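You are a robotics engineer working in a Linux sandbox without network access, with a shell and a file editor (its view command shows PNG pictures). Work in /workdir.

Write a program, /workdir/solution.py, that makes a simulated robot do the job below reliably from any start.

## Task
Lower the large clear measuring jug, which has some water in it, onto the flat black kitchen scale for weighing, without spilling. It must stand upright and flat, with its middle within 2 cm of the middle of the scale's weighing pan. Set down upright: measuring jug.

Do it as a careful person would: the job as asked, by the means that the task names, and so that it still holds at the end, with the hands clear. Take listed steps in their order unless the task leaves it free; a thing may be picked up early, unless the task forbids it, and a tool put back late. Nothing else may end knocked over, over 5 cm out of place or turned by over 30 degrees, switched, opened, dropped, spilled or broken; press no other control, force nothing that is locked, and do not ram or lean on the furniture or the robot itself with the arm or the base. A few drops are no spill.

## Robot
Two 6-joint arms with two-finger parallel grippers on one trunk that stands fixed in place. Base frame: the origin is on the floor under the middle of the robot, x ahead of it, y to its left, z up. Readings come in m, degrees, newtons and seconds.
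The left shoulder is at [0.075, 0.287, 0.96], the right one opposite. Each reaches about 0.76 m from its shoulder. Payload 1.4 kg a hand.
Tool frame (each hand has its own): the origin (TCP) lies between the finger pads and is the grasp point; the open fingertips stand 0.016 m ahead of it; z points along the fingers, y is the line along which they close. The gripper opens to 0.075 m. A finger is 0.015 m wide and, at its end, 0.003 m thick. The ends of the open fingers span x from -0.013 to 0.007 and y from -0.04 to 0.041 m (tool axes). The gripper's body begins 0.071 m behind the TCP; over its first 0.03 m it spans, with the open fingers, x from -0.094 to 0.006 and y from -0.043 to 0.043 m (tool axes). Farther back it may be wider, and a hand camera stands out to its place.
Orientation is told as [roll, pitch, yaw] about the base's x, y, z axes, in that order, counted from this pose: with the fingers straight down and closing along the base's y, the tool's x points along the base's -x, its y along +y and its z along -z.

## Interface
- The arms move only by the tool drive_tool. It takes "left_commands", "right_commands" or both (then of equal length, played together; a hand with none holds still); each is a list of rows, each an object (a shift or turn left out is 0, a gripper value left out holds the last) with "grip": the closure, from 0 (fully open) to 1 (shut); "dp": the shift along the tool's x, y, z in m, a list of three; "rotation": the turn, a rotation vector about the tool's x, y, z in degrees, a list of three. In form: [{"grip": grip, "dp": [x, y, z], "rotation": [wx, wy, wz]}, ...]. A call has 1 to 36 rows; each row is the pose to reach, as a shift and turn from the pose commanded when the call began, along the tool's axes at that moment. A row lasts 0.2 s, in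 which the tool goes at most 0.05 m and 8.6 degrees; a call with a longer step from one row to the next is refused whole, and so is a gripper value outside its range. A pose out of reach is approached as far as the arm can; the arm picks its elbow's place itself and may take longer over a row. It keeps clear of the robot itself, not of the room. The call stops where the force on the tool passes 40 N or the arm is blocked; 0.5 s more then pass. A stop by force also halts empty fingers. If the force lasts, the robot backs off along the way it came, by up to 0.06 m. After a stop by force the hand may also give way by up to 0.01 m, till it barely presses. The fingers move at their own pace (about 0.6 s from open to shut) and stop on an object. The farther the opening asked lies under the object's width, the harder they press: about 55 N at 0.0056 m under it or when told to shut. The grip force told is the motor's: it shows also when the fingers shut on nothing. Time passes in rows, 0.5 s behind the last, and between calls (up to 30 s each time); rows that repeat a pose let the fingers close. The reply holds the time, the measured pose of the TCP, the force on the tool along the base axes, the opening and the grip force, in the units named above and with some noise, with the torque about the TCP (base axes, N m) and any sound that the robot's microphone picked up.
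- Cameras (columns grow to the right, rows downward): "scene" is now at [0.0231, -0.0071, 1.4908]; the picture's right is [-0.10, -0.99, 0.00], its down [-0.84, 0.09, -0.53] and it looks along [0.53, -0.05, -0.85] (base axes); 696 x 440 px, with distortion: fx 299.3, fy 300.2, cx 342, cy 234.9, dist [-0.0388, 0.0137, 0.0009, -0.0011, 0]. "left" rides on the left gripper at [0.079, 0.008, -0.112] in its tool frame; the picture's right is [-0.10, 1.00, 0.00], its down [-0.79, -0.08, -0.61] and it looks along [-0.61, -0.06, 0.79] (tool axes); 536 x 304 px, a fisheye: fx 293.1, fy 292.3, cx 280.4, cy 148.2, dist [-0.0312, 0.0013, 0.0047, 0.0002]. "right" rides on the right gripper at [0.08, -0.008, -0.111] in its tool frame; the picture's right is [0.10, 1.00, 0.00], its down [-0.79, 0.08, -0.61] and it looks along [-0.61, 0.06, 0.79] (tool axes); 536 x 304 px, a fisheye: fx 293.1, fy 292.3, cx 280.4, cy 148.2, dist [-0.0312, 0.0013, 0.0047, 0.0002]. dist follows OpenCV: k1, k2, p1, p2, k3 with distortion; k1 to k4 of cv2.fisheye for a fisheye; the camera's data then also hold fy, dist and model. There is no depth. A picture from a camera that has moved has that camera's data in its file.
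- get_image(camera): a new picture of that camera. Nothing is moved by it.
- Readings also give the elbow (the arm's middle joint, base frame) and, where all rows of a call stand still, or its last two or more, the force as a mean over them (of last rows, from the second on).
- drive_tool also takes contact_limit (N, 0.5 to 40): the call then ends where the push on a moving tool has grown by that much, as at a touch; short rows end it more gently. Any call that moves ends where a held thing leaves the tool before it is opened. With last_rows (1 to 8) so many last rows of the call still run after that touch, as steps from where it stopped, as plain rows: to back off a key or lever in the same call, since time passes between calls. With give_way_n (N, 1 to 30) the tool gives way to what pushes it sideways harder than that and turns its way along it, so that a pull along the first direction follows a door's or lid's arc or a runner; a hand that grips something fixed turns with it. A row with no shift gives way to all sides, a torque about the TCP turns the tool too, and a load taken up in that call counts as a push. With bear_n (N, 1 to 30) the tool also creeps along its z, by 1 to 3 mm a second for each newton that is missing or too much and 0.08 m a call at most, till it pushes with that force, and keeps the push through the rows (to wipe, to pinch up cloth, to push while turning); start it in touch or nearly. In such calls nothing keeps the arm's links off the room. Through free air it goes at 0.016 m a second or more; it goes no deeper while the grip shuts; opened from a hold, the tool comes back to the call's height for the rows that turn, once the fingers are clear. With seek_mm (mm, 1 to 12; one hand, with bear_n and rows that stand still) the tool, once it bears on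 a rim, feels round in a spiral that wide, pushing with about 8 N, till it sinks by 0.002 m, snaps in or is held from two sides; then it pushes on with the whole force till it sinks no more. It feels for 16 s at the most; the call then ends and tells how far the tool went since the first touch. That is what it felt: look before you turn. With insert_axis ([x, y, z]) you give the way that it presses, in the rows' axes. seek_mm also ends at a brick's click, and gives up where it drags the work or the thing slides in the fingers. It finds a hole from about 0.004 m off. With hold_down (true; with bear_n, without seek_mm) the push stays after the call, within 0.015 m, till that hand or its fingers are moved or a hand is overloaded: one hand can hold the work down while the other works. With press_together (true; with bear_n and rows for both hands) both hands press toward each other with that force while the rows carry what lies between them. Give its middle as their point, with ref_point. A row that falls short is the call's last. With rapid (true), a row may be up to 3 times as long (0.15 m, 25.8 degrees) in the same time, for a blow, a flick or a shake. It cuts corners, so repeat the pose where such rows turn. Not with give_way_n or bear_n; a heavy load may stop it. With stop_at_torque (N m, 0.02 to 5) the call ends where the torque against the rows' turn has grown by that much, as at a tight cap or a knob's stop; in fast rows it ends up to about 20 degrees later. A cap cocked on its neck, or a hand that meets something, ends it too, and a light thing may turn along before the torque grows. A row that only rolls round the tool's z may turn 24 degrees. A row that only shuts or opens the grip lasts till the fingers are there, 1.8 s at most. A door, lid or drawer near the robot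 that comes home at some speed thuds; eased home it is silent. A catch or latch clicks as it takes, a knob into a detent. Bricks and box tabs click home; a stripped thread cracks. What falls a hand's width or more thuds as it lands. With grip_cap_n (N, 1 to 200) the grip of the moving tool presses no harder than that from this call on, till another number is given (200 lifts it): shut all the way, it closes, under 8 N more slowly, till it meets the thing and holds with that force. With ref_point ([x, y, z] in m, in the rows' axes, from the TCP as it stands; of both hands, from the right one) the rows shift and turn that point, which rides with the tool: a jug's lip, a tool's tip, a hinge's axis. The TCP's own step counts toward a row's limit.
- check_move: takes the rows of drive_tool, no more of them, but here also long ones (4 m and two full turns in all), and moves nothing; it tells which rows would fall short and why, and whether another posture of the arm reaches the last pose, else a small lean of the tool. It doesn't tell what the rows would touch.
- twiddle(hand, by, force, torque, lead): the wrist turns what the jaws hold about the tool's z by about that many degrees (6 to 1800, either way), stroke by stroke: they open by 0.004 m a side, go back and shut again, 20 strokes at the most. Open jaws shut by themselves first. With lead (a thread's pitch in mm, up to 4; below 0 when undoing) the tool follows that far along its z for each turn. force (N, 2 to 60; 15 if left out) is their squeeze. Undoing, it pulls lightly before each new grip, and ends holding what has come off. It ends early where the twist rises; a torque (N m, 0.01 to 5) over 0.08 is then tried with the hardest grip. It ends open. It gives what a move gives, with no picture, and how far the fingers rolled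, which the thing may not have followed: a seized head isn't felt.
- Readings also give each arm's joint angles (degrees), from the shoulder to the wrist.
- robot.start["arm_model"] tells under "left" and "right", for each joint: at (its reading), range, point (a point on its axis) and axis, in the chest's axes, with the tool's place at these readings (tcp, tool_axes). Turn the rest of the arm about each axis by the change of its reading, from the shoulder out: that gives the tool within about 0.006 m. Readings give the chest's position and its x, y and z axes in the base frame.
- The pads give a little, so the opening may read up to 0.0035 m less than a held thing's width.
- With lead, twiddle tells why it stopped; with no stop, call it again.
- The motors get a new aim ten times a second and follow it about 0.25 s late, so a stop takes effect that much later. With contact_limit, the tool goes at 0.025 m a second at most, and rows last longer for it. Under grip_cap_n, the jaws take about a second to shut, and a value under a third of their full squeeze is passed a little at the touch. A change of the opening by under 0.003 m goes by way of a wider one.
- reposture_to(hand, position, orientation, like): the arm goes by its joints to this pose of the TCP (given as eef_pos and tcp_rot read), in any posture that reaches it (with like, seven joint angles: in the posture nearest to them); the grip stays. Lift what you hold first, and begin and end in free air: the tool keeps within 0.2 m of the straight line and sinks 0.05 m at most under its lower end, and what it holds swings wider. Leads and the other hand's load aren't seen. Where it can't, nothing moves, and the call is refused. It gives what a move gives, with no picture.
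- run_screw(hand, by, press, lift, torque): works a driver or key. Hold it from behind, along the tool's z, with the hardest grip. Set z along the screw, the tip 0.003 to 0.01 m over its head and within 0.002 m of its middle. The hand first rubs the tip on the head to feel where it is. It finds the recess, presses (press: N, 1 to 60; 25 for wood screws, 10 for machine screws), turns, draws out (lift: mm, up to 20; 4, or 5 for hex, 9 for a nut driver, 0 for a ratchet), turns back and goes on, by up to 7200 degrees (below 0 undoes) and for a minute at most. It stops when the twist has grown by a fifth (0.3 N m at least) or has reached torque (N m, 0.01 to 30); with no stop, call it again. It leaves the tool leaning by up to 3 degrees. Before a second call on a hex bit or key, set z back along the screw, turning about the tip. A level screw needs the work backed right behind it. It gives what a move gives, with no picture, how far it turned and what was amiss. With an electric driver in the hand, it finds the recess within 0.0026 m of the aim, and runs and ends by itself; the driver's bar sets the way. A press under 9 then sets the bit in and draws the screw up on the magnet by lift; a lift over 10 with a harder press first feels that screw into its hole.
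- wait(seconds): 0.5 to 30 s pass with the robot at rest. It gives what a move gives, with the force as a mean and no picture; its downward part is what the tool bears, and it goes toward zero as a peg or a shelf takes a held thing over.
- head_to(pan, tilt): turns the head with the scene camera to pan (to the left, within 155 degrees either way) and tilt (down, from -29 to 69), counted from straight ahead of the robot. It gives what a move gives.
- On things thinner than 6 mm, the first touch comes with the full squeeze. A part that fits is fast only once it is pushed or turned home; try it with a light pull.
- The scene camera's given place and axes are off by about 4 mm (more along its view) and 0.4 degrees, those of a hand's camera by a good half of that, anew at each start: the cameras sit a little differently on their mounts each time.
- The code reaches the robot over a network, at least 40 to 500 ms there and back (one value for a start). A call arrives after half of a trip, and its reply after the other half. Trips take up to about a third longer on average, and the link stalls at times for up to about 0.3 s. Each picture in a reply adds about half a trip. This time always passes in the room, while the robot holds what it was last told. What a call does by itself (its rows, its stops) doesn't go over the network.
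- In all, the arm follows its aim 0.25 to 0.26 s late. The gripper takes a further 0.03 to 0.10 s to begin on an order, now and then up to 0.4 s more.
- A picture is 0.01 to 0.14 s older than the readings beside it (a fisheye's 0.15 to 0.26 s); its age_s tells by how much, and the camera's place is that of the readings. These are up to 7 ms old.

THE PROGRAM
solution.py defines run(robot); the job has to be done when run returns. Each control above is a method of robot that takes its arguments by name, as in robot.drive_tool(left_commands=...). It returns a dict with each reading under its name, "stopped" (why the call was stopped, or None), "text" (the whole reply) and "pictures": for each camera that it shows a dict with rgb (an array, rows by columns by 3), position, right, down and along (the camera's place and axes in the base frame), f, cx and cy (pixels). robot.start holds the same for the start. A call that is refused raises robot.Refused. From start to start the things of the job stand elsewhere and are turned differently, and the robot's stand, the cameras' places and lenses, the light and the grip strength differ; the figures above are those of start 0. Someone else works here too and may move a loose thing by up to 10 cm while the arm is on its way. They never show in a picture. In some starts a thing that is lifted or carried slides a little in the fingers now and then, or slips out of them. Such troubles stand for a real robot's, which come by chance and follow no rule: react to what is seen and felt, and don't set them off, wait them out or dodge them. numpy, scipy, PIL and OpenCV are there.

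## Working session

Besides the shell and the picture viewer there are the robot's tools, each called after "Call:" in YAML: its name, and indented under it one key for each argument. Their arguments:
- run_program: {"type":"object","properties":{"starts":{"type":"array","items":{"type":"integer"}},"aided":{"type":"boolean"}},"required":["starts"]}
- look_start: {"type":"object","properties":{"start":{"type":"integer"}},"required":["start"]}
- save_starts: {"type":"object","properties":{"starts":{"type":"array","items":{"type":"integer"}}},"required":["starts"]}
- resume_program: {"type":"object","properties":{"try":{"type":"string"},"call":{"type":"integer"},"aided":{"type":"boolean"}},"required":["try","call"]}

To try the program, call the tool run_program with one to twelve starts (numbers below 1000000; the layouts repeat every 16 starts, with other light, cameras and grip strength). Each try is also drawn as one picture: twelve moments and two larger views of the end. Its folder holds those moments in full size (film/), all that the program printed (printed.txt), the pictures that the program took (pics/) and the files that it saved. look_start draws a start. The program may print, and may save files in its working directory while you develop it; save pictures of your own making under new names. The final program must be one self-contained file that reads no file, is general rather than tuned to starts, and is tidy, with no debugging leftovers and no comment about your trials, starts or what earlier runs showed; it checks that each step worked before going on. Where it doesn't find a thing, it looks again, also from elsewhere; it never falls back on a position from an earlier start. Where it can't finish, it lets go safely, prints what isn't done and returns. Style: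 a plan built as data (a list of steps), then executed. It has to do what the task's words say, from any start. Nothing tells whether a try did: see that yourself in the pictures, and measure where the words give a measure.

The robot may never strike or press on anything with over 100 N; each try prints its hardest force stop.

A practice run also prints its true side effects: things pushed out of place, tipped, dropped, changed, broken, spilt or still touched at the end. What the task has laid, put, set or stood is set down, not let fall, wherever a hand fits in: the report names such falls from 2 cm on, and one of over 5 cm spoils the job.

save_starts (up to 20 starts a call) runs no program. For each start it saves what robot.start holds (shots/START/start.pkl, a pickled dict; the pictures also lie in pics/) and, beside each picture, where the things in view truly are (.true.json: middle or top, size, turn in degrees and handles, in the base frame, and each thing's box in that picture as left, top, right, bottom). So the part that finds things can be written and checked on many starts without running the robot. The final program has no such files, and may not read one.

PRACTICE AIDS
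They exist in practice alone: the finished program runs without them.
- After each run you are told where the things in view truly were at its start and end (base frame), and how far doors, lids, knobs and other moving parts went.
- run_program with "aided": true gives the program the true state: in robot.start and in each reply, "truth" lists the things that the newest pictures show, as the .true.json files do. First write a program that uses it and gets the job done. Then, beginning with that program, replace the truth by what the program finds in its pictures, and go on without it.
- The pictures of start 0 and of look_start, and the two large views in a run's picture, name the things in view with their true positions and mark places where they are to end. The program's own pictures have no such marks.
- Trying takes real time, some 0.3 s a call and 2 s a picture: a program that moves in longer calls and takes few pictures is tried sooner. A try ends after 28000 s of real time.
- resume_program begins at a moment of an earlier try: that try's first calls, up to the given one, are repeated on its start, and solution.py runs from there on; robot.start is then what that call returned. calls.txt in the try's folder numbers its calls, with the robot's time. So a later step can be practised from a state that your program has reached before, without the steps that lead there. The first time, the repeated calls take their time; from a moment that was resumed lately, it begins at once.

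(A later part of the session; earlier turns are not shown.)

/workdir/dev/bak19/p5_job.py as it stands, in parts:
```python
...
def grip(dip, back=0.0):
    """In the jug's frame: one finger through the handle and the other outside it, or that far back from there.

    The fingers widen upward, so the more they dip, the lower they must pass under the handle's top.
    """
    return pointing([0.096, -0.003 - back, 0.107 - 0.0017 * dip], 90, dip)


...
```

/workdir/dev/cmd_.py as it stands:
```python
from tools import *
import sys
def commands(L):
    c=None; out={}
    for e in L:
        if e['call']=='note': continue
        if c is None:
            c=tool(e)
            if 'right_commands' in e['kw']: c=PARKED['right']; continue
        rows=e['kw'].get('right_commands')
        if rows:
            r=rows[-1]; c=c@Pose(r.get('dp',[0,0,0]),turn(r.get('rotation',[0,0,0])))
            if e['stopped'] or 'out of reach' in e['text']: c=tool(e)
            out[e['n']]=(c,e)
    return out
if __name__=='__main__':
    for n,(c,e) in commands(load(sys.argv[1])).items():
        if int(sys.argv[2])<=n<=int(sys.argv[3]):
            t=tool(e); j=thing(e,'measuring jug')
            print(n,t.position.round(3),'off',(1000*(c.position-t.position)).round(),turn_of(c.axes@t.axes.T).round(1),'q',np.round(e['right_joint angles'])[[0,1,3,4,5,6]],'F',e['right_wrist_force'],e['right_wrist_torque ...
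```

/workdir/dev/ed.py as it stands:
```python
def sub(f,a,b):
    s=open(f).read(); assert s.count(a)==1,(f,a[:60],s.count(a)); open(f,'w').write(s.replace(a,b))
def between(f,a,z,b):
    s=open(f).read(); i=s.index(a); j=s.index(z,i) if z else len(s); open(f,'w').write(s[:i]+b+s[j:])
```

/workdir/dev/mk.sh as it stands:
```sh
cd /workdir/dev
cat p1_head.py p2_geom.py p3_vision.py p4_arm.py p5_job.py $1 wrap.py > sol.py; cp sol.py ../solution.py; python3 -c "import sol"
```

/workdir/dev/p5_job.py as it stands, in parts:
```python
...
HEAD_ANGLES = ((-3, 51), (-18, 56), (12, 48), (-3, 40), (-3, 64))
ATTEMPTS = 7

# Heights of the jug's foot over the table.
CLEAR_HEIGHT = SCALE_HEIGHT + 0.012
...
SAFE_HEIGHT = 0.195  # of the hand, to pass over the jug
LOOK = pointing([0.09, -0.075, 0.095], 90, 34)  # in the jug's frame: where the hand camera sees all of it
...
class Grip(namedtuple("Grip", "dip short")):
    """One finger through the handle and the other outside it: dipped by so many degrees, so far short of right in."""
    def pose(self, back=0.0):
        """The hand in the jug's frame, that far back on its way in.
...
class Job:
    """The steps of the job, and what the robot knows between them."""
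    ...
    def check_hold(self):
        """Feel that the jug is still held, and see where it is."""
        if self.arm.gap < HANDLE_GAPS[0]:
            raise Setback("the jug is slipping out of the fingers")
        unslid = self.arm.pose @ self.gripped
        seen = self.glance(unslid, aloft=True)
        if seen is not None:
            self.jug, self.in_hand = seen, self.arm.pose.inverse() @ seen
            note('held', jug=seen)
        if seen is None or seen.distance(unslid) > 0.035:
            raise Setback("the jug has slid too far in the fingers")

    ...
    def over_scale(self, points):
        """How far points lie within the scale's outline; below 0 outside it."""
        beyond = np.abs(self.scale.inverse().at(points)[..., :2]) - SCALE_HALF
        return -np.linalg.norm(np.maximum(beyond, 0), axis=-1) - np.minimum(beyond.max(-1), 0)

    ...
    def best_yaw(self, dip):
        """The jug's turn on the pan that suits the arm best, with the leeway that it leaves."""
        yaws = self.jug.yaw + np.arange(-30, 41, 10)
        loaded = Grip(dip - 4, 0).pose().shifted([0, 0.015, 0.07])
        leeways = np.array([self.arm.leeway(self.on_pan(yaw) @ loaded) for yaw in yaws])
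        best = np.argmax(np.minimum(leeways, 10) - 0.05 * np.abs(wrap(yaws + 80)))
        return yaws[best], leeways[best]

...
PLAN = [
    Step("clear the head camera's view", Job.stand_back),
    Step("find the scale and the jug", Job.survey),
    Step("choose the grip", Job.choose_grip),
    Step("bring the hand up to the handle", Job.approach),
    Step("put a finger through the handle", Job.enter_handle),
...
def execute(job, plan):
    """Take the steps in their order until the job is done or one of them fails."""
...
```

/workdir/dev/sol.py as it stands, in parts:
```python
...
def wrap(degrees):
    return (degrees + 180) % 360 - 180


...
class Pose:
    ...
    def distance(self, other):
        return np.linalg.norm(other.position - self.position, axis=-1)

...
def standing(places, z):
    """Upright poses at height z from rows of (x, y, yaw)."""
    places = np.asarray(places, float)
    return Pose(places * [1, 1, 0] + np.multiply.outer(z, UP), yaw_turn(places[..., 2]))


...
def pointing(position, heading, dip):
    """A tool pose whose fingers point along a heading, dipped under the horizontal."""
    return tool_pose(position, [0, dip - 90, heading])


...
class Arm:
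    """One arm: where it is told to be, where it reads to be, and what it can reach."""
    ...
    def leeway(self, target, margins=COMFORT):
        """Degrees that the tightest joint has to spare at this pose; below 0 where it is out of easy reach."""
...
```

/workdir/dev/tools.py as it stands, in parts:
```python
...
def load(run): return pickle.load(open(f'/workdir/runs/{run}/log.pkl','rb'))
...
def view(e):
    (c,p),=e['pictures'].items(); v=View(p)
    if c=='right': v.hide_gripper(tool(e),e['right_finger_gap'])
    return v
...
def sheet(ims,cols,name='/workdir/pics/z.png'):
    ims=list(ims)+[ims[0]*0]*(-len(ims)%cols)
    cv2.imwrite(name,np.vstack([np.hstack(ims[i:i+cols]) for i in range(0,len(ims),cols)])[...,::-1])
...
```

Call:
run_program:
  starts: [0,13,26,35]
  aided: true

```text
start 0: the program ran to its end; ended at 95 s after 68 calls; force stops 0; side effects: none; picture: runs/026_start0/film.png
truly, at the start (base frame, m): measuring jug middle [0.472, -0.143, 0.852], turned -90.0 degrees; kitchen scale pan top [0.598, 0.13, 0.798], turned -90.0 degrees; kitchen scale tare button middle [0.494, 0.075, 0.799], slid to -0.0 (shut 0.0, open 0.002); kitchen scale middle [0.58, 0.13, 0.789], turned -90.0 degrees
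truly, at the end (base frame, m): measuring jug middle [0.599, 0.121, 0.87], turned -78.0 degrees; kitchen scale pan top [0.598, 0.13, 0.798], turned -90.0 degrees
truly, parts that move: kitchen scale tare button slides from 0 (shut) to 2 (open) mm: -0 at the start, -0 to -0 on the way, -0 at the end; card front turns from 0 (shut) to 172 (open) degrees: -0 at the start, -0 to -0 on the way, -0 at the end; ribbon bow turns from -9 (shut) to 60 (open) degrees: -4.5 at the start, -4.5 to -4.5 on the way, -4.5 at the end; ribbon bow turns from -9 (shut) to 60 (open) degrees: -4.5 at the start, -4.5 to -4.5 on the way, -4.5 at the end; ribbon bow turns from -4 (shut) to 60 (open) degrees: 0 at the start, 0 to 0 on the way, 0 at the end; tweezer grip turns from 0 (shut) to 4 (open) degrees: -0 at the start, -0 to -0 on the way, -0 at the end; punch lever turns from 0 (shut) to 16 (open) degrees: -0 at the start, -0 to -0 on the way, -0 at the end
Could not bring the hand up to the handle: the jug is no longer where it was
Done: the jug stands on the middle of the scale's pan.

start 13: the program ran to its end; ended at 102 s after 73 calls; force stops 0; side effects: none; picture: runs/026_start13/film.png
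truly, at the start (base frame, m): measuring jug middle [0.586, -0.301, 0.852], turned -90.0 degrees; kitchen scale pan top [0.598, 0.08, 0.798], turned -90.0 degrees; kitchen scale tare button middle [0.494, 0.025, 0.799], slid to -0.0 (shut 0.0, open 0.002); kitchen scale middle [0.58, 0.08, 0.789], turned -90.0 degrees
truly, at the end (base frame, m): measuring jug middle [0.594, 0.067, 0.87], turned -74.0 degrees; kitchen scale pan top [0.598, 0.08, 0.798], turned -90.0 degrees
truly, parts that move: kitchen scale tare button slides from 0 (shut) to 2 (open) mm: -0 at the start, -0 to -0 on the way, -0 at the end; tweezer grip turns from 0 (shut) to 4 (open) degrees: -0 at the start, -0 to -0 on the way, -0 at the end; card front turns from 0 (shut) to 172 (open) degrees: -0 at the start, -0 to -0 on the way, -0 at the end; ribbon bow turns from -4 (shut) to 60 (open) degrees: 0 at the start, 0 to 0 on the way, 0 at the end; ribbon bow turns from -9 (shut) to 60 (open) degrees: -4.5 at the start, -4.5 to -4.5 on the way, -4.5 at the end; punch lever turns from 0 (shut) to 16 (open) degrees: -0 at the start, -0 to -0 on the way, -0 at the end
Could not bring the hand up to the handle: the jug is no longer where it was
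Done: the jug stands on the middle of the scale's pan.

start 26: the program ran to its end; ended at 114 s after 73 calls; force stops 0; side effects: none; picture: runs/026_start26/film.png
truly, at the start (base frame, m): measuring jug middle [0.431, -0.264, 0.852], turned -90.0 degrees; kitchen scale pan top [0.598, 0.13, 0.798], turned -90.0 degrees; kitchen scale tare button middle [0.494, 0.075, 0.799], slid to -0.0 (shut 0.0, open 0.002); kitchen scale middle [0.58, 0.13, 0.789], turned -90.0 degrees
truly, at the end (base frame, m): measuring jug middle [0.6, 0.122, 0.87], turned -77.0 degrees; kitchen scale pan top [0.598, 0.13, 0.798], turned -90.0 degrees
truly, parts that move: kitchen scale tare button slides from 0 (shut) to 2 (open) mm: -0 at the start, -0 to -0 on the way, -0 at the end; card front turns from 0 (shut) to 172 (open) degrees: -0 at the start, -0 to -0 on the way, -0 at the end; tweezer grip turns from 0 (shut) to 4 (open) degrees: -0 at the start, -0 to -0 on the way, -0 at the end; ribbon bow turns from -4 (shut) to 60 (open) degrees: 0 at the start, 0 to 0 on the way, 0 at the end; ribbon bow turns from -9 (shut) to 60 (open) degrees: -4.5 at the start, -4.5 to -4.5 on the way, -4.5 at the end; punch lever turns from 0 (shut) to 16 (open) degrees: -0 at the start, -0 to -0 on the way, -0 at the end
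Could not bring the hand up to the handle: the jug is no longer where it was
Done: the jug stands on the middle of the scale's pan.

start 35: the program ran to its end; ended at 109 s after 70 calls; force stops 0; side effects: none; picture: runs/026_start35/film.png
truly, at the start (base frame, m): measuring jug middle [0.439, -0.133, 0.852], turned -90.0 degrees; kitchen scale pan top [0.598, 0.13, 0.798], turned -90.0 degrees; kitchen scale tare button middle [0.494, 0.075, 0.799], slid to -0.0 (shut 0.0, open 0.002); kitchen scale middle [0.58, 0.13, 0.789], turned -90.0 degrees; filming light switch middle [0.6, 0.331, 1.257], slid to -0.0 (shut 0.0, open 0.01)
truly, at the end (base frame, m): measuring jug middle [0.605, 0.125, 0.87], turned -78.0 degrees; kitchen scale pan top [0.598, 0.13, 0.798], turned -90.0 degrees
truly, parts that move: kitchen scale tare button slides from 0 (shut) to 2 (open) mm: -0 at the start, -0 to -0 on the way, -0 at the end; filming light switch slides from 0 (shut) to 10 (open) mm: -0 at the start, -0 to -0 on the way, -0 at the end; card front turns from 0 (shut) to 172 (open) degrees: -0 at the start, -0 to -0 on the way, -0 at the end; ribbon bow turns from -9 (shut) to 60 (open) degrees: -4.5 at the start, -4.5 to -4.5 on the way, -4.5 at the end; ribbon bow turns from -4 (shut) to 60 (open) degrees: 0 at the start, 0 to 0 on the way, 0 at the end; tweezer grip turns from 0 (shut) to 4 (open) degrees: -0 at the start, -0 to -0 on the way, -0 at the end; punch lever turns from 0 (shut) to 16 (open) degrees: -0 at the start, -0 to -0 on the way, -0 at the end
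Could not bring the hand up to the handle: the jug is no longer where it was
Done: the jug stands on the middle of the scale's pan.
```

```bash
cd /workdir/dev; sh mk.sh; python3 sm.py 026; for s in 0 13; do python3 tr.py 026_start$s 30 200 | cut -c1-140 | grep -B1 -A11 'seat the jug'; done
```

```text
026_start0 dip [16, 19] miss -0 -2 worst 9 | pan moved 0 0 zmax 40 tilt 4 | seen 6 7 lead 54 | q scale 1.92 jug 1.16 1.08 fol 0.90 marks 0.21 hdl 1.44 gm ['-1 -1 -1']
026_start13 dip [16, 16] miss -6 -7 worst 14 | pan moved 0 0 zmax 39 tilt 5 | seen 7 12 lead 60 | q scale 1.84 jug 1.17 0.99 fol 0.84 marks 0.25 hdl 1.38 gm ['-1 -0 -3']
026_start26 dip [22, 22] miss 0 -1 worst 8 | pan moved 0 0 zmax 41 tilt 3 | seen 7 7 lead 55 | q scale 1.86 jug 1.18 1.13 fol 1.02 marks 0.23 hdl 1.29 gm ['1 -0 1']
026_start35 dip [16, 22] miss 6 2 worst 9 | pan moved 0 0 zmax 36 tilt 3 | seen 11 9 lead 55 | q scale 1.66 jug 1.10 1.20 fol 0.94 marks 0.23 hdl 1.24 gm ['0 -1 0']
56 619 39 872 d21 |off 0 1 -1 , 0 0 0 |g 9.0 |jug 596 119 874 -80 3 
  # == seat the jug flat
57 619 38 872 d21 |off 0 2 -1 , 0 0 0 |g 9.3 |jug 596 119 873 -80 3 
58 623 42 866 d19 |off -4 -2 -17 , -1 2 0 |g 9.6 |jug 599 121 871 -79 0 
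59 625 42 865 d19 |off -6 -2 -23 , -1 2 0 |g 9.6 |jug 599 121 870 -78 0 
60 625 42 866 d19 |off 0 0 -5 , 0 0 0 |g 9.3 |jug 599 121 870 -78 0 
  # == let go of the handle
61 625 42 866 d19 |off 0 0 -5 , 0 0 0 |g 16.5 |jug 599 121 870 -78 0 
62 625 42 866 d19 |off 0 0 -5 , 0 0 0 |g 31.3 |jug 599 121 870 -78 0 
63 591 33 863 d20 |off 0 1 11 , 1 -1 0 |g 31.3 |jug 599 121 870 -78 0 
64 565 27 887 d26 |off -3 1 6 , 0 0 0 |g 31.3 |jug 599 121 870 -78 0 
  # == take the hands clear
65 530 -39 971 d30 |off -1 -5 4 , 0 0 0 |g 31.3 |jug 599 121 870 -78 0 
61 620 -12 873 d19 |off 1 0 -2 , 0 0 0 |g 9.7 |jug 596 69 873 -81 4 
  # == seat the jug flat
62 620 -12 873 d19 |off 1 0 -2 , 0 0 0 |g 9.9 |jug 596 69 873 -81 3 
63 626 -12 869 d16 |off -5 0 -20 , -1 2 0 |g 9.9 |jug 595 67 871 -75 0 
64 627 -12 869 d16 |off -6 0 -24 , -1 3 0 |g 9.9 |jug 594 67 871 -74 0 
65 628 -12 870 d16 |off 0 0 -5 , 0 0 0 |g 9.9 |jug 594 67 871 -74 0 
  # == let go of the handle
66 628 -12 871 d15 |off -1 0 -6 , 0 1 0 |g 16.0 |jug 594 67 870 -74 0 
67 628 -12 871 d15 |off -1 0 -6 , 0 1 0 |g 30.9 |jug 594 67 870 -74 0 
68 595 -20 870 d16 |off -1 2 8 , 1 -1 0 |g 30.9 |jug 594 67 870 -74 0 
69 566 -26 891 d24 |off -1 2 7 , 0 0 0 |g 30.9 |jug 594 67 870 -74 0 
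  # == take the hands clear
70 532 -84 976 d27 |off -1 -4 -1 , 0 1 0 |g 30.9 |jug 594 67 870 -74 0 
```

```bash
cd /workdir/dev; cat > x_seat.py <<'E'

def run(robot):
    job = Job(robot); job.in_handle = True
    execute(job, PLAN[-4:]); print('done', job.done)
E
sh mk.sh x_seat.py; tail -45 p5_job.py
```

```text
        if not self.done:
            raise Setback("the jug is not on the middle of the pan")


Step = namedtuple("Step", "purpose action")

PLAN = [
    Step("clear the head camera's view", Job.stand_back),
    Step("find the scale and the jug", Job.survey),
    Step("choose the grip", Job.choose_grip),
    Step("bring the hand up to the handle", Job.approach),
    Step("put a finger through the handle", Job.enter_handle),
    Step("pinch the handle", Job.pinch_handle),
    Step("lift the jug", Job.lift),
    Step("carry the jug over the pan", Job.carry),
    Step("lower the jug onto the pan", Job.lower),
    Step("seat the jug flat", Job.seat),
    Step("let go of the handle", Job.let_go),
    Step("take the hands clear", Job.stand_back),
    Step("check that the jug stands on the middle of the pan", Job.verify),
]


def execute(job, plan):
    """Take the steps in their order until the job is done or one of them fails."""
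    for step in plan:
        note('==', step.purpose)
        try:
            step.action(job)
        except (Setback, job.robot.Refused) as trouble:
            print(f"Could not {step.purpose}: {trouble}")
            return
        if job.done:
            return


def run(robot):
    job = Job(robot)
    for _ in range(ATTEMPTS):
        execute(job, PLAN)
        if job.done:
            print("Done: the jug stands on the middle of the scale's pan.")
            return
    execute(job, [Step("let go and stand back", Job.stand_back)])
    print("Not done: the jug is not seen standing on the middle of the scale's pan.")
```

Call:
resume_program:
  try: "025_start0"
  call: 60
  aided: true

```text
start 0: the program ran to its end; ended at 103 s after 13 calls; force stops 0; side effects: none; picture: runs/027_start0/film.png
truly, at the start (base frame, m): measuring jug middle [0.472, -0.143, 0.852], turned -90.0 degrees; kitchen scale pan top [0.598, 0.13, 0.798], turned -90.0 degrees; kitchen scale tare button middle [0.494, 0.075, 0.799], slid to -0.0 (shut 0.0, open 0.002); kitchen scale middle [0.58, 0.13, 0.789], turned -90.0 degrees
truly, at the end (base frame, m): measuring jug middle [0.614, 0.126, 0.87], turned -51.0 degrees; kitchen scale pan top [0.598, 0.13, 0.798], turned -90.0 degrees
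truly, parts that move: kitchen scale tare button slides from 0 (shut) to 2 (open) mm: -0 at the start, -0 to -0 on the way, -0 at the end; card front turns from 0 (shut) to 172 (open) degrees: -0 at the start, -0 to -0 on the way, -0 at the end; ribbon bow turns from -9 (shut) to 60 (open) degrees: -4.5 at the start, -4.5 to -4.5 on the way, -4.5 at the end; ribbon bow turns from -9 (shut) to 60 (open) degrees: -4.5 at the start, -4.5 to -4.5 on the way, -4.5 at the end; ribbon bow turns from -4 (shut) to 60 (open) degrees: 0 at the start, 0 to 0 on the way, 0 at the end; tweezer grip turns from 0 (shut) to 4 (open) degrees: -0 at the start, -0 to -0 on the way, -0 at the end; punch lever turns from 0 (shut) to 16 (open) degrees: -0 at the start, -0 to -0 on the way, -0 at the end
done True
```

```bash
cd /workdir/dev; sh mk.sh; r=$(ls ../runs | tail -1); echo $r; python3 tr.py $r 0 200 | cut -c1-140
```

```text
027_start0
  # == seat the jug flat
2 637 46 894 d18 |off -309 -499 118 , -10 35 0 |g 10.1 |jug 608 124 877 -72 8 
3 639 48 892 d18 |off -314 -502 114 , -10 36 0 |g 10.1 |jug 610 126 876 -72 7 
4 639 48 892 d17 |off -316 -502 113 , -10 36 0 |g 10.1 |jug 610 126 876 -72 7 
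5 639 48 893 d17 |off -302 -497 123 , -9 34 0 |g 10.1 |jug 610 126 875 -72 7 
  # == let go of the handle
6 640 47 893 d17 |off -302 -497 123 , -9 34 0 |g 15.9 |jug 614 126 870 -51 0 
7 640 47 893 d17 |off -302 -497 123 , -9 34 0 |g 31.0 |jug 614 126 870 -51 0 
8 606 38 887 d18 |off -289 -492 159 , -8 33 -1 |g 31.0 |jug 614 126 870 -51 0 
9 579 32 910 d25 |off -275 -488 169 , -9 34 0 |g 31.0 |jug 614 126 870 -51 0 
  # == take the hands clear
10 543 -35 970 d29 |off -236 -483 185 , -9 34 0 |g 31.0 |jug 614 126 870 -51 0 
11 340 -450 1027 d55 |off -155 -455 345 , -9 34 -1 |g 31.0 |jug 614 126 870 -51 0 
  # == check that the jug stands on the middle of the pan
  # find_jug [  0.605   0.135 -50.188] 1.07 1.53
  # misses 10 15
```

```bash
cd /workdir/dev; cat > t37.py <<'E'
from tools import *
class Rb: start=pickle.load(open('../shots/10/start.pkl','rb'))
a=Arm(Rb,'right')
for x,y in ((.598,.13),(.598,.18),(.648,.07),(.648,.13),(.648,.18),(.698,.07),(.698,.13)):
    out=[]
    for yaw in (-110,-80,-65,-50,-35,-20):
        J=standing([x,y,yaw],.798)
        best=max((round(a.leeway(J@Grip(d,0).pose(),margins=0)),d) for d in (10,16,22))
        out.append((yaw,best[0],round(a.leeway(J@pointing([0.11, -0.075, SAFE_HEIGHT], 90, best[1] + 10),margins=0)),round(a.leeway(J@LOOK,margins=0))))
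    print(x,y,out)
E
python3 t37.py
```

```text
0.598 0.13 [(-110, 30, 26, 36), (-80, 63, 64, 64), (-65, 63, 73, 77), (-50, 58, 70, 72), (-35, 49, 56, 52), (-20, -90, -90, -90)]
0.598 0.18 [(-110, 28, -90, -90), (-80, 58, 61, 60), (-65, 58, 72, 71), (-50, 52, 70, 62), (-35, 30, 44, 35), (-20, -90, -90, -90)]
0.648 0.07 [(-110, 36, 40, 41), (-80, 63, 72, 71), (-65, 61, 76, 74), (-50, 53, 66, 63), (-35, 27, 31, 24), (-20, -90, -90, -90)]
0.648 0.13 [(-110, 33, -90, -90), (-80, 58, 65, 66), (-65, 55, 75, 66), (-50, 46, 59, 51), (-35, -90, -90, -90), (-20, -90, -90, -90)]
0.648 0.18 [(-110, 20, -90, -90), (-80, 50, 60, 52), (-65, 47, 64, 51), (-50, 15, 47, 31), (-35, -90, -90, -90), (-20, -90, -90, -90)]
0.698 0.07 [(-110, 39, 22, 36), (-80, 55, 72, 65), (-65, 49, 67, 57), (-50, -90, -90, 28), (-35, -90, -90, -90), (-20, -90, -90, -90)]
0.698 0.13 [(-110, 24, -90, -90), (-80, 46, 63, 47), (-65, 32, 55, 39), (-50, -90, -90, -90), (-35, -90, -90, -90), (-20, -90, -90, -90)]
```

```bash
cd /workdir/dev; python3 - <<'E'
from ed import *
f='p5_job.py'
sub(f,"np.abs(wrap(yaws + 80))","np.abs(wrap(yaws - EASY_YAW))")
sub(f,"ATTEMPTS = 7\n","ATTEMPTS = 7\nEASY_YAW = -88  # the handle to the right, where the arm has most room to take it again\n")
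sub(f,'''        """Feel that the jug is still held, and see where it is."""''','''        """Feel that the jug is still held, and see where it is. Short of the scale, a slide calls for a new grip."""''')
sub(f,"seen.distance(unslid) > 0.035:","seen.distance(unslid) > (0.04 if self.over_scale(seen.position) > 0 else 0.022):")
E
sh mk.sh
```

```text
(no output)
```

Call:
run_program:
  starts: [0,13,5,44,47,48]
  aided: true

```text
start 0: the program ran to its end; ended at 94 s after 68 calls; force stops 0; side effects: none; picture: runs/028_start0/film.png
truly, at the start (base frame, m): measuring jug middle [0.472, -0.143, 0.852], turned -90.0 degrees; kitchen scale pan top [0.598, 0.13, 0.798], turned -90.0 degrees; kitchen scale tare button middle [0.494, 0.075, 0.799], slid to -0.0 (shut 0.0, open 0.002); kitchen scale middle [0.58, 0.13, 0.789], turned -90.0 degrees
truly, at the end (base frame, m): measuring jug middle [0.599, 0.123, 0.87], turned -82.0 degrees; kitchen scale pan top [0.598, 0.13, 0.798], turned -90.0 degrees
truly, parts that move: kitchen scale tare button slides from 0 (shut) to 2 (open) mm: -0 at the start, -0 to -0 on the way, -0 at the end; card front turns from 0 (shut) to 172 (open) degrees: -0 at the start, -0 to -0 on the way, -0 at the end; ribbon bow turns from -9 (shut) to 60 (open) degrees: -4.5 at the start, -4.5 to -4.5 on the way, -4.5 at the end; ribbon bow turns from -9 (shut) to 60 (open) degrees: -4.5 at the start, -4.5 to -4.5 on the way, -4.5 at the end; ribbon bow turns from -4 (shut) to 60 (open) degrees: 0 at the start, 0 to 0 on the way, 0 at the end; tweezer grip turns from 0 (shut) to 4 (open) degrees: -0 at the start, -0 to -0 on the way, -0 at the end; punch lever turns from 0 (shut) to 16 (open) degrees: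 -0 at the start, -0 to -0 on the way, -0 at the end
Done: the jug stands on the middle of the scale's pan.

start 13: the program ran to its end; ended at 100 s after 70 calls; force stops 0; side effects: none; picture: runs/028_start13/film.png
truly, at the start (base frame, m): measuring jug middle [0.586, -0.301, 0.852], turned -90.0 degrees; kitchen scale pan top [0.598, 0.08, 0.798], turned -90.0 degrees; kitchen scale tare button middle [0.494, 0.025, 0.799], slid to -0.0 (shut 0.0, open 0.002); kitchen scale middle [0.58, 0.08, 0.789], turned -90.0 degrees
truly, at the end (base frame, m): measuring jug middle [0.594, 0.072, 0.87], turned -82.0 degrees; kitchen scale pan top [0.598, 0.08, 0.798], turned -90.0 degrees
truly, parts that move: kitchen scale tare button slides from 0 (shut) to 2 (open) mm: -0 at the start, -0 to -0 on the way, -0 at the end; tweezer grip turns from 0 (shut) to 4 (open) degrees: -0 at the start, -0 to -0 on the way, -0 at the end; card front turns from 0 (shut) to 172 (open) degrees: -0 at the start, -0 to -0 on the way, -0 at the end; ribbon bow turns from -4 (shut) to 60 (open) degrees: 0 at the start, 0 to 0 on the way, 0 at the end; ribbon bow turns from -9 (shut) to 60 (open) degrees: -4.5 at the start, -4.5 to -4.5 on the way, -4.5 at the end; punch lever turns from 0 (shut) to 16 (open) degrees: -0 at the start, -0 to -0 on the way, -0 at the end
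Done: the jug stands on the middle of the scale's pan.

start 5: the program ran to its end; ended at 86 s after 67 calls; force stops 0; side effects: none; picture: runs/028_start5/film.png
truly, at the start (base frame, m): measuring jug middle [0.548, -0.246, 0.852], turned -90.0 degrees; kitchen scale pan top [0.598, 0.13, 0.798], turned -90.0 degrees; kitchen scale tare button middle [0.494, 0.075, 0.799], slid to -0.0 (shut 0.0, open 0.002); kitchen scale middle [0.58, 0.13, 0.789], turned -90.0 degrees
truly, at the end (base frame, m): measuring jug middle [0.598, 0.122, 0.87], turned -87.0 degrees; kitchen scale pan top [0.598, 0.13, 0.798], turned -90.0 degrees
truly, parts that move: kitchen scale tare button slides from 0 (shut) to 2 (open) mm: -0 at the start, -0 to -0 on the way, -0 at the end; tweezer grip turns from 0 (shut) to 4 (open) degrees: -0 at the start, -0 to -0 on the way, -0 at the end; card front turns from 0 (shut) to 172 (open) degrees: -0 at the start, -0 to -0 on the way, -0 at the end; ribbon bow turns from -4 (shut) to 60 (open) degrees: 0 at the start, 0 to 0 on the way, 0 at the end; ribbon bow turns from -9 (shut) to 60 (open) degrees: -4.5 at the start, -4.5 to -4.5 on the way, -4.5 at the end; punch lever turns from 0 (shut) to 16 (open) degrees: -0 at the start, -0 to -0 on the way, -0 at the end
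Done: the jug stands on the middle of the scale's pan.

start 44: the program ran to its end; ended at 225 s after 145 calls; force stops 0; side effects: none; picture: runs/028_start44/film.png
truly, at the start (base frame, m): measuring jug middle [0.491, -0.103, 0.852], turned -90.0 degrees; kitchen scale pan top [0.598, 0.13, 0.798], turned -90.0 degrees; kitchen scale tare button middle [0.494, 0.075, 0.799], slid to -0.0 (shut 0.0, open 0.002); kitchen scale middle [0.58, 0.13, 0.789], turned -90.0 degrees; filming light switch middle [0.6, 0.331, 1.257], slid to -0.0 (shut 0.0, open 0.01)
truly, at the end (base frame, m): measuring jug middle [0.564, 0.121, 0.87], turned -82.0 degrees; kitchen scale pan top [0.598, 0.13, 0.798], turned -90.0 degrees
truly, parts that move: kitchen scale tare button slides from 0 (shut) to 2 (open) mm: -0 at the start, -0 to -0 on the way, -0 at the end; filming light switch slides from 0 (shut) to 10 (open) mm: -0 at the start, -0 to -0 on the way, -0 at the end; ribbon bow turns from -9 (shut) to 60 (open) degrees: -4.5 at the start, -4.5 to -4.5 on the way, -4.5 at the end; card front turns from 0 (shut) to 172 (open) degrees: -0 at the start, -0 to -0 on the way, -0 at the end; ribbon bow turns from -4 (shut) to 60 (open) degrees: 0 at the start, 0 to 0 on the way, 0 at the end; tweezer grip turns from 0 (shut) to 4 (open) degrees: -0 at the start, -0 to -0 on the way, -0 at the end; punch lever turns from 0 (shut) to 16 (open) degrees: -0 at the start, -0 to -0 on the way, -0 at the end; ribbon bow turns from -9 (shut) to 60 (open) degrees: -4.5 at the start, -4.5 to -4.5 on the way, -4.5 at the end
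Could not check that the jug stands on the middle of the pan: the jug is not on the middle of the pan
Done: the jug stands on the middle of the scale's pan.

start 47: the program ran to its end; ended at 105 s after 71 calls; force stops 0; side effects: none; picture: runs/028_start47/film.png
truly, at the start (base frame, m): measuring jug middle [0.479, -0.156, 0.852], turned -90.0 degrees; kitchen scale pan top [0.648, 0.18, 0.798], turned -90.0 degrees; kitchen scale tare button middle [0.544, 0.125, 0.799], slid to -0.0 (shut 0.0, open 0.002); kitchen scale middle [0.63, 0.18, 0.789], turned -90.0 degrees
truly, at the end (base frame, m): measuring jug middle [0.65, 0.175, 0.87], turned -81.0 degrees; kitchen scale pan top [0.648, 0.18, 0.798], turned -90.0 degrees
truly, parts that move: kitchen scale tare button slides from 0 (shut) to 2 (open) mm: -0 at the start, -0 to -0 on the way, -0 at the end; card front turns from 0 (shut) to 172 (open) degrees: -0 at the start, -0 to -0 on the way, -0 at the end; ribbon bow turns from -4 (shut) to 60 (open) degrees: 0 at the start, 0 to 0 on the way, 0 at the end; ribbon bow turns from -4 (shut) to 60 (open) degrees: 0 at the start, 0 to 0 on the way, 0 at the end; ribbon bow turns from -9 (shut) to 60 (open) degrees: -4.5 at the start, -4.5 to -4.5 on the way, -4.5 at the end; tweezer grip turns from 0 (shut) to 4 (open) degrees: -0 at the start, -0 to -0 on the way, -0 at the end; punch lever turns from 0 (shut) to 16 (open) degrees: -0 at the start, -0 to -0 on the way, -0 at the end
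Done: the jug stands on the middle of the scale's pan.

start 48: the program ran to its end; ended at 100 s after 69 calls; force stops 0; side effects: none; picture: runs/028_start48/film.png
truly, at the start (base frame, m): measuring jug middle [0.472, -0.143, 0.852], turned -90.0 degrees; kitchen scale pan top [0.598, 0.13, 0.798], turned -90.0 degrees; kitchen scale tare button middle [0.494, 0.075, 0.799], slid to -0.0 (shut 0.0, open 0.002); kitchen scale middle [0.58, 0.13, 0.789], turned -90.0 degrees; filming light switch middle [0.6, 0.331, 1.257], slid to -0.0 (shut 0.0, open 0.01)
truly, at the end (base frame, m): measuring jug middle [0.603, 0.125, 0.87], turned -87.0 degrees; kitchen scale pan top [0.598, 0.13, 0.798], turned -90.0 degrees
truly, parts that move: kitchen scale tare button slides from 0 (shut) to 2 (open) mm: -0 at the start, -0 to -0 on the way, -0 at the end; filming light switch slides from 0 (shut) to 10 (open) mm: -0 at the start, -0 to -0 on the way, -0 at the end; card front turns from 0 (shut) to 172 (open) degrees: -0 at the start, -0 to -0 on the way, -0 at the end; ribbon bow turns from -9 (shut) to 60 (open) degrees: -4.5 at the start, -4.5 to -4.5 on the way, -4.5 at the end; ribbon bow turns from -4 (shut) to 60 (open) degrees: 0 at the start, 0 to 0 on the way, 0 at the end; tweezer grip turns from 0 (shut) to 4 (open) degrees: -0 at the start, -0 to -0 on the way, -0 at the end; punch lever turns from 0 (shut) to 16 (open) degrees: -0 at the start, -0 to -0 on the way, -0 at the end
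Done: the jug stands on the middle of the scale's pan.
```

```bash
cd /workdir/dev; python3 sm.py 028; python3 tr.py 028_start0 38 62 | cut -c1-140
```

```text
028_start0 dip [19] miss 0 -0 worst 7 | pan moved 0 0 zmax 41 tilt 9 | seen 8 6 lead 52 | q scale 1.68 jug 1.17 1.09 fol 0.83 marks 0.22 hdl 1.42 gm ['-1 -1 -1']
028_start13 dip [16] miss -5 -1 worst 9 | pan moved 0 0 zmax 39 tilt 8 | seen 8 8 lead 57 | q scale 1.58 jug 1.14 1.00 fol 0.67 marks 0.23 hdl 1.38 gm ['-0 -1 -1']
028_start44 dip [19, 16] miss -35 -2 worst 36 | pan moved 0 0 zmax 37 tilt 4 | seen 5 8 lead 62 | q scale 1.40 jug 1.23 0.52 fol 0.71 marks 0.18 hdl 0.76 gm ['-1 0 -1', '2 0 -1']
028_start47 dip [16] miss 1 2 worst 8 | pan moved 0 0 zmax 44 tilt 11 | seen 8 5 lead 54 | q scale 1.31 jug 1.17 1.28 fol 0.69 marks 0.21 hdl 1.26 gm ['-1 -0 -0']
028_start48 dip [19] miss 5 2 worst 10 | pan moved 0 0 zmax 36 tilt 4 | seen 10 8 lead 52 | q scale 1.41 jug 1.08 1.26 fol 0.87 marks 0.31 hdl 1.02 gm ['-1 -2 -1']
028_start5 dip [16] miss -0 -1 worst 8 | pan moved 0 0 zmax 38 tilt 3 | seen 7 7 lead 54 | q scale 1.55 jug 1.18 0.98 fol 0.90 marks 0.26 hdl 1.18 gm ['4 0 -1']
38 479 -223 879 d22 |off 22 8 46 , 4 -9 0 |g 9.3 |jug 470 -144 880 -89 3 
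  # follow -2 -2 -2 1.39
  # held 469 -133 808 tilt 0.9 err 0 -2 0
  # == carry the jug over the pan
40 500 -181 892 d21 |off 21 11 39 , 5 -8 0 |g 9.3 |jug 491 -102 893 -88 3 
  # follow -2 -1 -4 1.45
  # held 492 -91 819 tilt 1.2 err 1 -2 -1
42 524 -138 888 d21 |off 19 12 40 , 6 -7 0 |g 9.6 |jug 511 -58 882 -86 9 
  # follow -5 -1 -10 1.14
  # held 512 -46 809 tilt 0.7 err 0 -1 1
44 545 -94 892 d21 |off 19 13 42 , 6 -7 -1 |g 9.6 |jug 533 -15 885 -86 9 
  # follow -6 0 -14 0.92
  # held 532 -2 809 tilt 0.9 err -1 0 -3
46 568 -51 897 d21 |off 17 14 43 , 7 -7 -1 |g 9.6 |jug 555 29 889 -86 9 
  # follow -6 0 -13 0.99
  # held 555 41 815 tilt 0.7 err 0 0 -2
48 588 -7 897 d22 |off 17 15 45 , 7 -7 -1 |g 9.6 |jug 576 73 889 -86 9 
  # follow -7 1 -15 0.83
  # held 574 86 814 tilt 0.4 err -2 0 -3
50 609 39 891 d22 |off 15 14 47 , 8 -7 -1 |g 9.6 |jug 596 119 882 -86 9 
  # follow -8 1 -17 0.88
  # held 593 132 805 tilt 0.6 err -3 0 -5
  # == lower the jug onto the pan
52 610 38 888 d22 |off 14 15 42 , 8 -7 -1 |g 9.6 |jug 597 119 880 -86 9 
53 610 39 884 d21 |off 13 14 38 , 7 -6 0 |g 9.6 |jug 598 120 877 -86 8 
54 610 38 883 d21 |off 8 9 23 , 4 -3 0 |g 9.6 |jug 598 120 876 -86 8 
55 610 38 882 d21 |off 3 3 7 , 2 -1 0 |g 9.6 |jug 598 120 876 -86 7 
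56 610 38 881 d21 |off 0 0 -2 , 0 0 0 |g 9.6 |jug 597 120 876 -86 7 
  # == seat the jug flat
57 609 37 880 d21 |off 1 1 -1 , 1 0 0 |g 9.9 |jug 594 119 874 -84 4 
58 614 40 874 d19 |off -3 -2 -17 , -1 2 0 |g 9.9 |jug 598 122 871 -83 1 
59 615 41 873 d18 |off -5 -3 -22 , -1 2 0 |g 9.9 |jug 599 123 871 -83 1 
60 615 41 874 d18 |off 0 0 -5 , 0 0 0 |g 9.9 |jug 599 123 871 -83 1 
  # == let go of the handle
61 615 41 874 d18 |off 0 0 -5 , 0 0 0 |g 15.9 |jug 599 123 870 -82 0 
62 615 41 874 d18 |off 0 0 -5 , 0 0 0 |g 31.0 |jug 599 123 870 -82 0 
```

```bash
cd /workdir/dev; grep -n "find_scale\|scale moved\|find_jug\|misses" ../runs/028_start44/trace.txt | cut -c1-120; cat > t38.py <<'E'
from tools import *
L=load('028_start44'); S=[e for i,e in enumerate(L) if e['call']=='get_image' and L[i-1]['call']=='head_to']
sheet([view(e).rgb.astype('u1') for e in S[:4]],2)
E
python3 t38.py
```

```text
7:   # find_scale [ 0.5832  0.1326 -0.4229] 2.399 [122.6929  67.5115]
8:   # find_jug [  0.493   -0.0877 -90.8259] 1.645 1.73
9:   # misses [0.246  0.2582]
15:   # find_scale [ 0.5832  0.1326 -0.4541] 2.424 [  -0.0313 -179.9687]
19:   # find_scale [ 0.5832  0.1326 -0.4337] 2.415 [  -0.0108 -179.9892]
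23:   # find_scale [ 0.5832  0.1325 -0.2695] 2.403 [  -0.1533 -179.8467]
29:   # find_scale [ 0.5833  0.1324 -0.243 ] 2.418 [  -0.1799 -179.8201]
37:   # find_scale [ 0.5831  0.1325 -0.2671] 2.402 [  -0.1558 -179.8442]
46:   # find_scale [ 0.5832  0.1326 -0.3582] 2.407 [  -0.0647 -179.9353]
53:   # find_scale [ 0.5833  0.1325 -0.4208] 2.411 [  -0.0021 -179.9979]
67:   # find_scale [ 0.5834  0.1325 -0.4367] 2.399 [  -0.0139 -179.9861]
73:   # find_scale [ 0.5833  0.1325 -0.3609] 2.41 [  -0.0619 -179.9381]
78:   # find_scale [ 0.5834  0.1335 -0.468 ] 2.093 [  -0.0452 -179.9548]
83:   # find_scale [0.5833 0.1336 0.7144] 1.821 [  -1.1373 -178.8627]
88:   # find_scale [0.5836 0.1347 1.4474] 1.735 [  -1.8702 -178.1298]
93:   # find_scale [0.5829 0.1349 0.3794] 1.744 [  -0.8022 -179.1978]
98:   # find_scale [  0.5608   0.1118 -88.7821] 1.505 [-88.3592 -91.6408]
99:   # scale moved [-0.0225 -0.0208  0.    ]
104:   # find_scale [0.5833 0.1338 0.5237] 1.557 [-89.3058 -90.6942]
105:   # scale moved [0.0226 0.022  0.    ]
110:   # find_scale [  0.5599   0.1107 -89.8389] 1.584 [-90.3626 -89.6374]
111:   # scale moved [-0.0234 -0.023   0.    ]
116:   # find_scale [  0.5591   0.1112 -89.386 ] 1.572 [-179.5471   -0.4529]
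142:   # find_scale [0.5832 0.1337 0.6905] 2.29 [-89.4706 -90.5294]
143:   # find_jug [  0.5652   0.1362 -88.1009] 1.264 0.596
144:   # misses [0.0361 0.0373]
150:   # find_scale [0.5832 0.1341 0.6033] 2.299 [  -0.0872 -179.9128]
151:   # find_jug [  0.5652   0.1362 -88.1988] 1.246 0.56
152:   # misses [0.0361 0.0375]
158:   # find_scale [0.5832 0.1338 0.5906] 2.296 [  -0.0127 -179.9873]
162:   # find_scale [0.5832 0.1338 0.4983] 1.877 [  -0.105 -179.895]
166:   # find_scale [0.5826 0.1349 1.0425] 1.559 [  -0.4392 -179.5608]
172:   # find_scale [  0.5595   0.1116 -89.3956] 1.4 [-89.9989 -90.0011]
180:   # find_scale [  0.5595   0.1096 -88.7624] 1.562 [-89.3657 -90.6343]
181:   # scale moved [-0.0237 -0.0246  0.    ]
190:   # find_scale [0.5828 0.1362 1.1308] 1.552 [-89.8932 -90.1068]
191:   # scale moved [0.0233 0.0266 0.    ]
199:   # find_scale [0.5831 0.136  0.922 ] 1.483 [  -0.2088 -179.7912]
208:   # find_scale [0.5828 0.1366 0.6879] 1.578 [  -0.4429 -179.5571]
215:   # find_scale [0.5833 0.1348 0.4132] 1.59 [  -0.7176 -179.2824]
228:   # find_scale [0.5832 0.1352 1.6267] 1.661 [  -0.4959 -179.5041]
234:   # find_scale [  0.5602   0.1122 -89.3517] 1.595 [-90.4825 -89.5175]
235:   # scale moved [-0.0226 -0.0239  0.    ]
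240:   # find_scale [  0.5601   0.1116 -89.4083] 1.475 [-179.9434   -0.0566]
245:   # find_scale [0.5832 0.1362 0.0733] 1.543 [-90.575 -89.425]
246:   # scale moved [0.023  0.0239 0.    ]
251:   # find_scale [  0.5594   0.112  -90.1104] 1.551 [-89.8163 -90.1837]
252:   # scale moved [-0.0238 -0.0242  0.    ]
257:   # find_scale [0.5834 0.133  1.1527] 1.666 [-91.2631 -88.7369]
258:   # scale moved [0.024 0.021 0.   ]
263:   # find_scale [0.5833 0.1351 0.843 ] 1.531 [-179.6903   -0.3097]
268:   # find_scale [0.5836 0.1347 1.1661] 1.526 [-179.9866   -0.0134]
293:   # find_scale [0.5833 0.1339 0.5139] 2.251 [-179.3612   -0.6388]
294:   # find_jug [  0.5653   0.1391 -79.3254] 1.226 0.517
295:   # misses [0.0054 0.0083]
```

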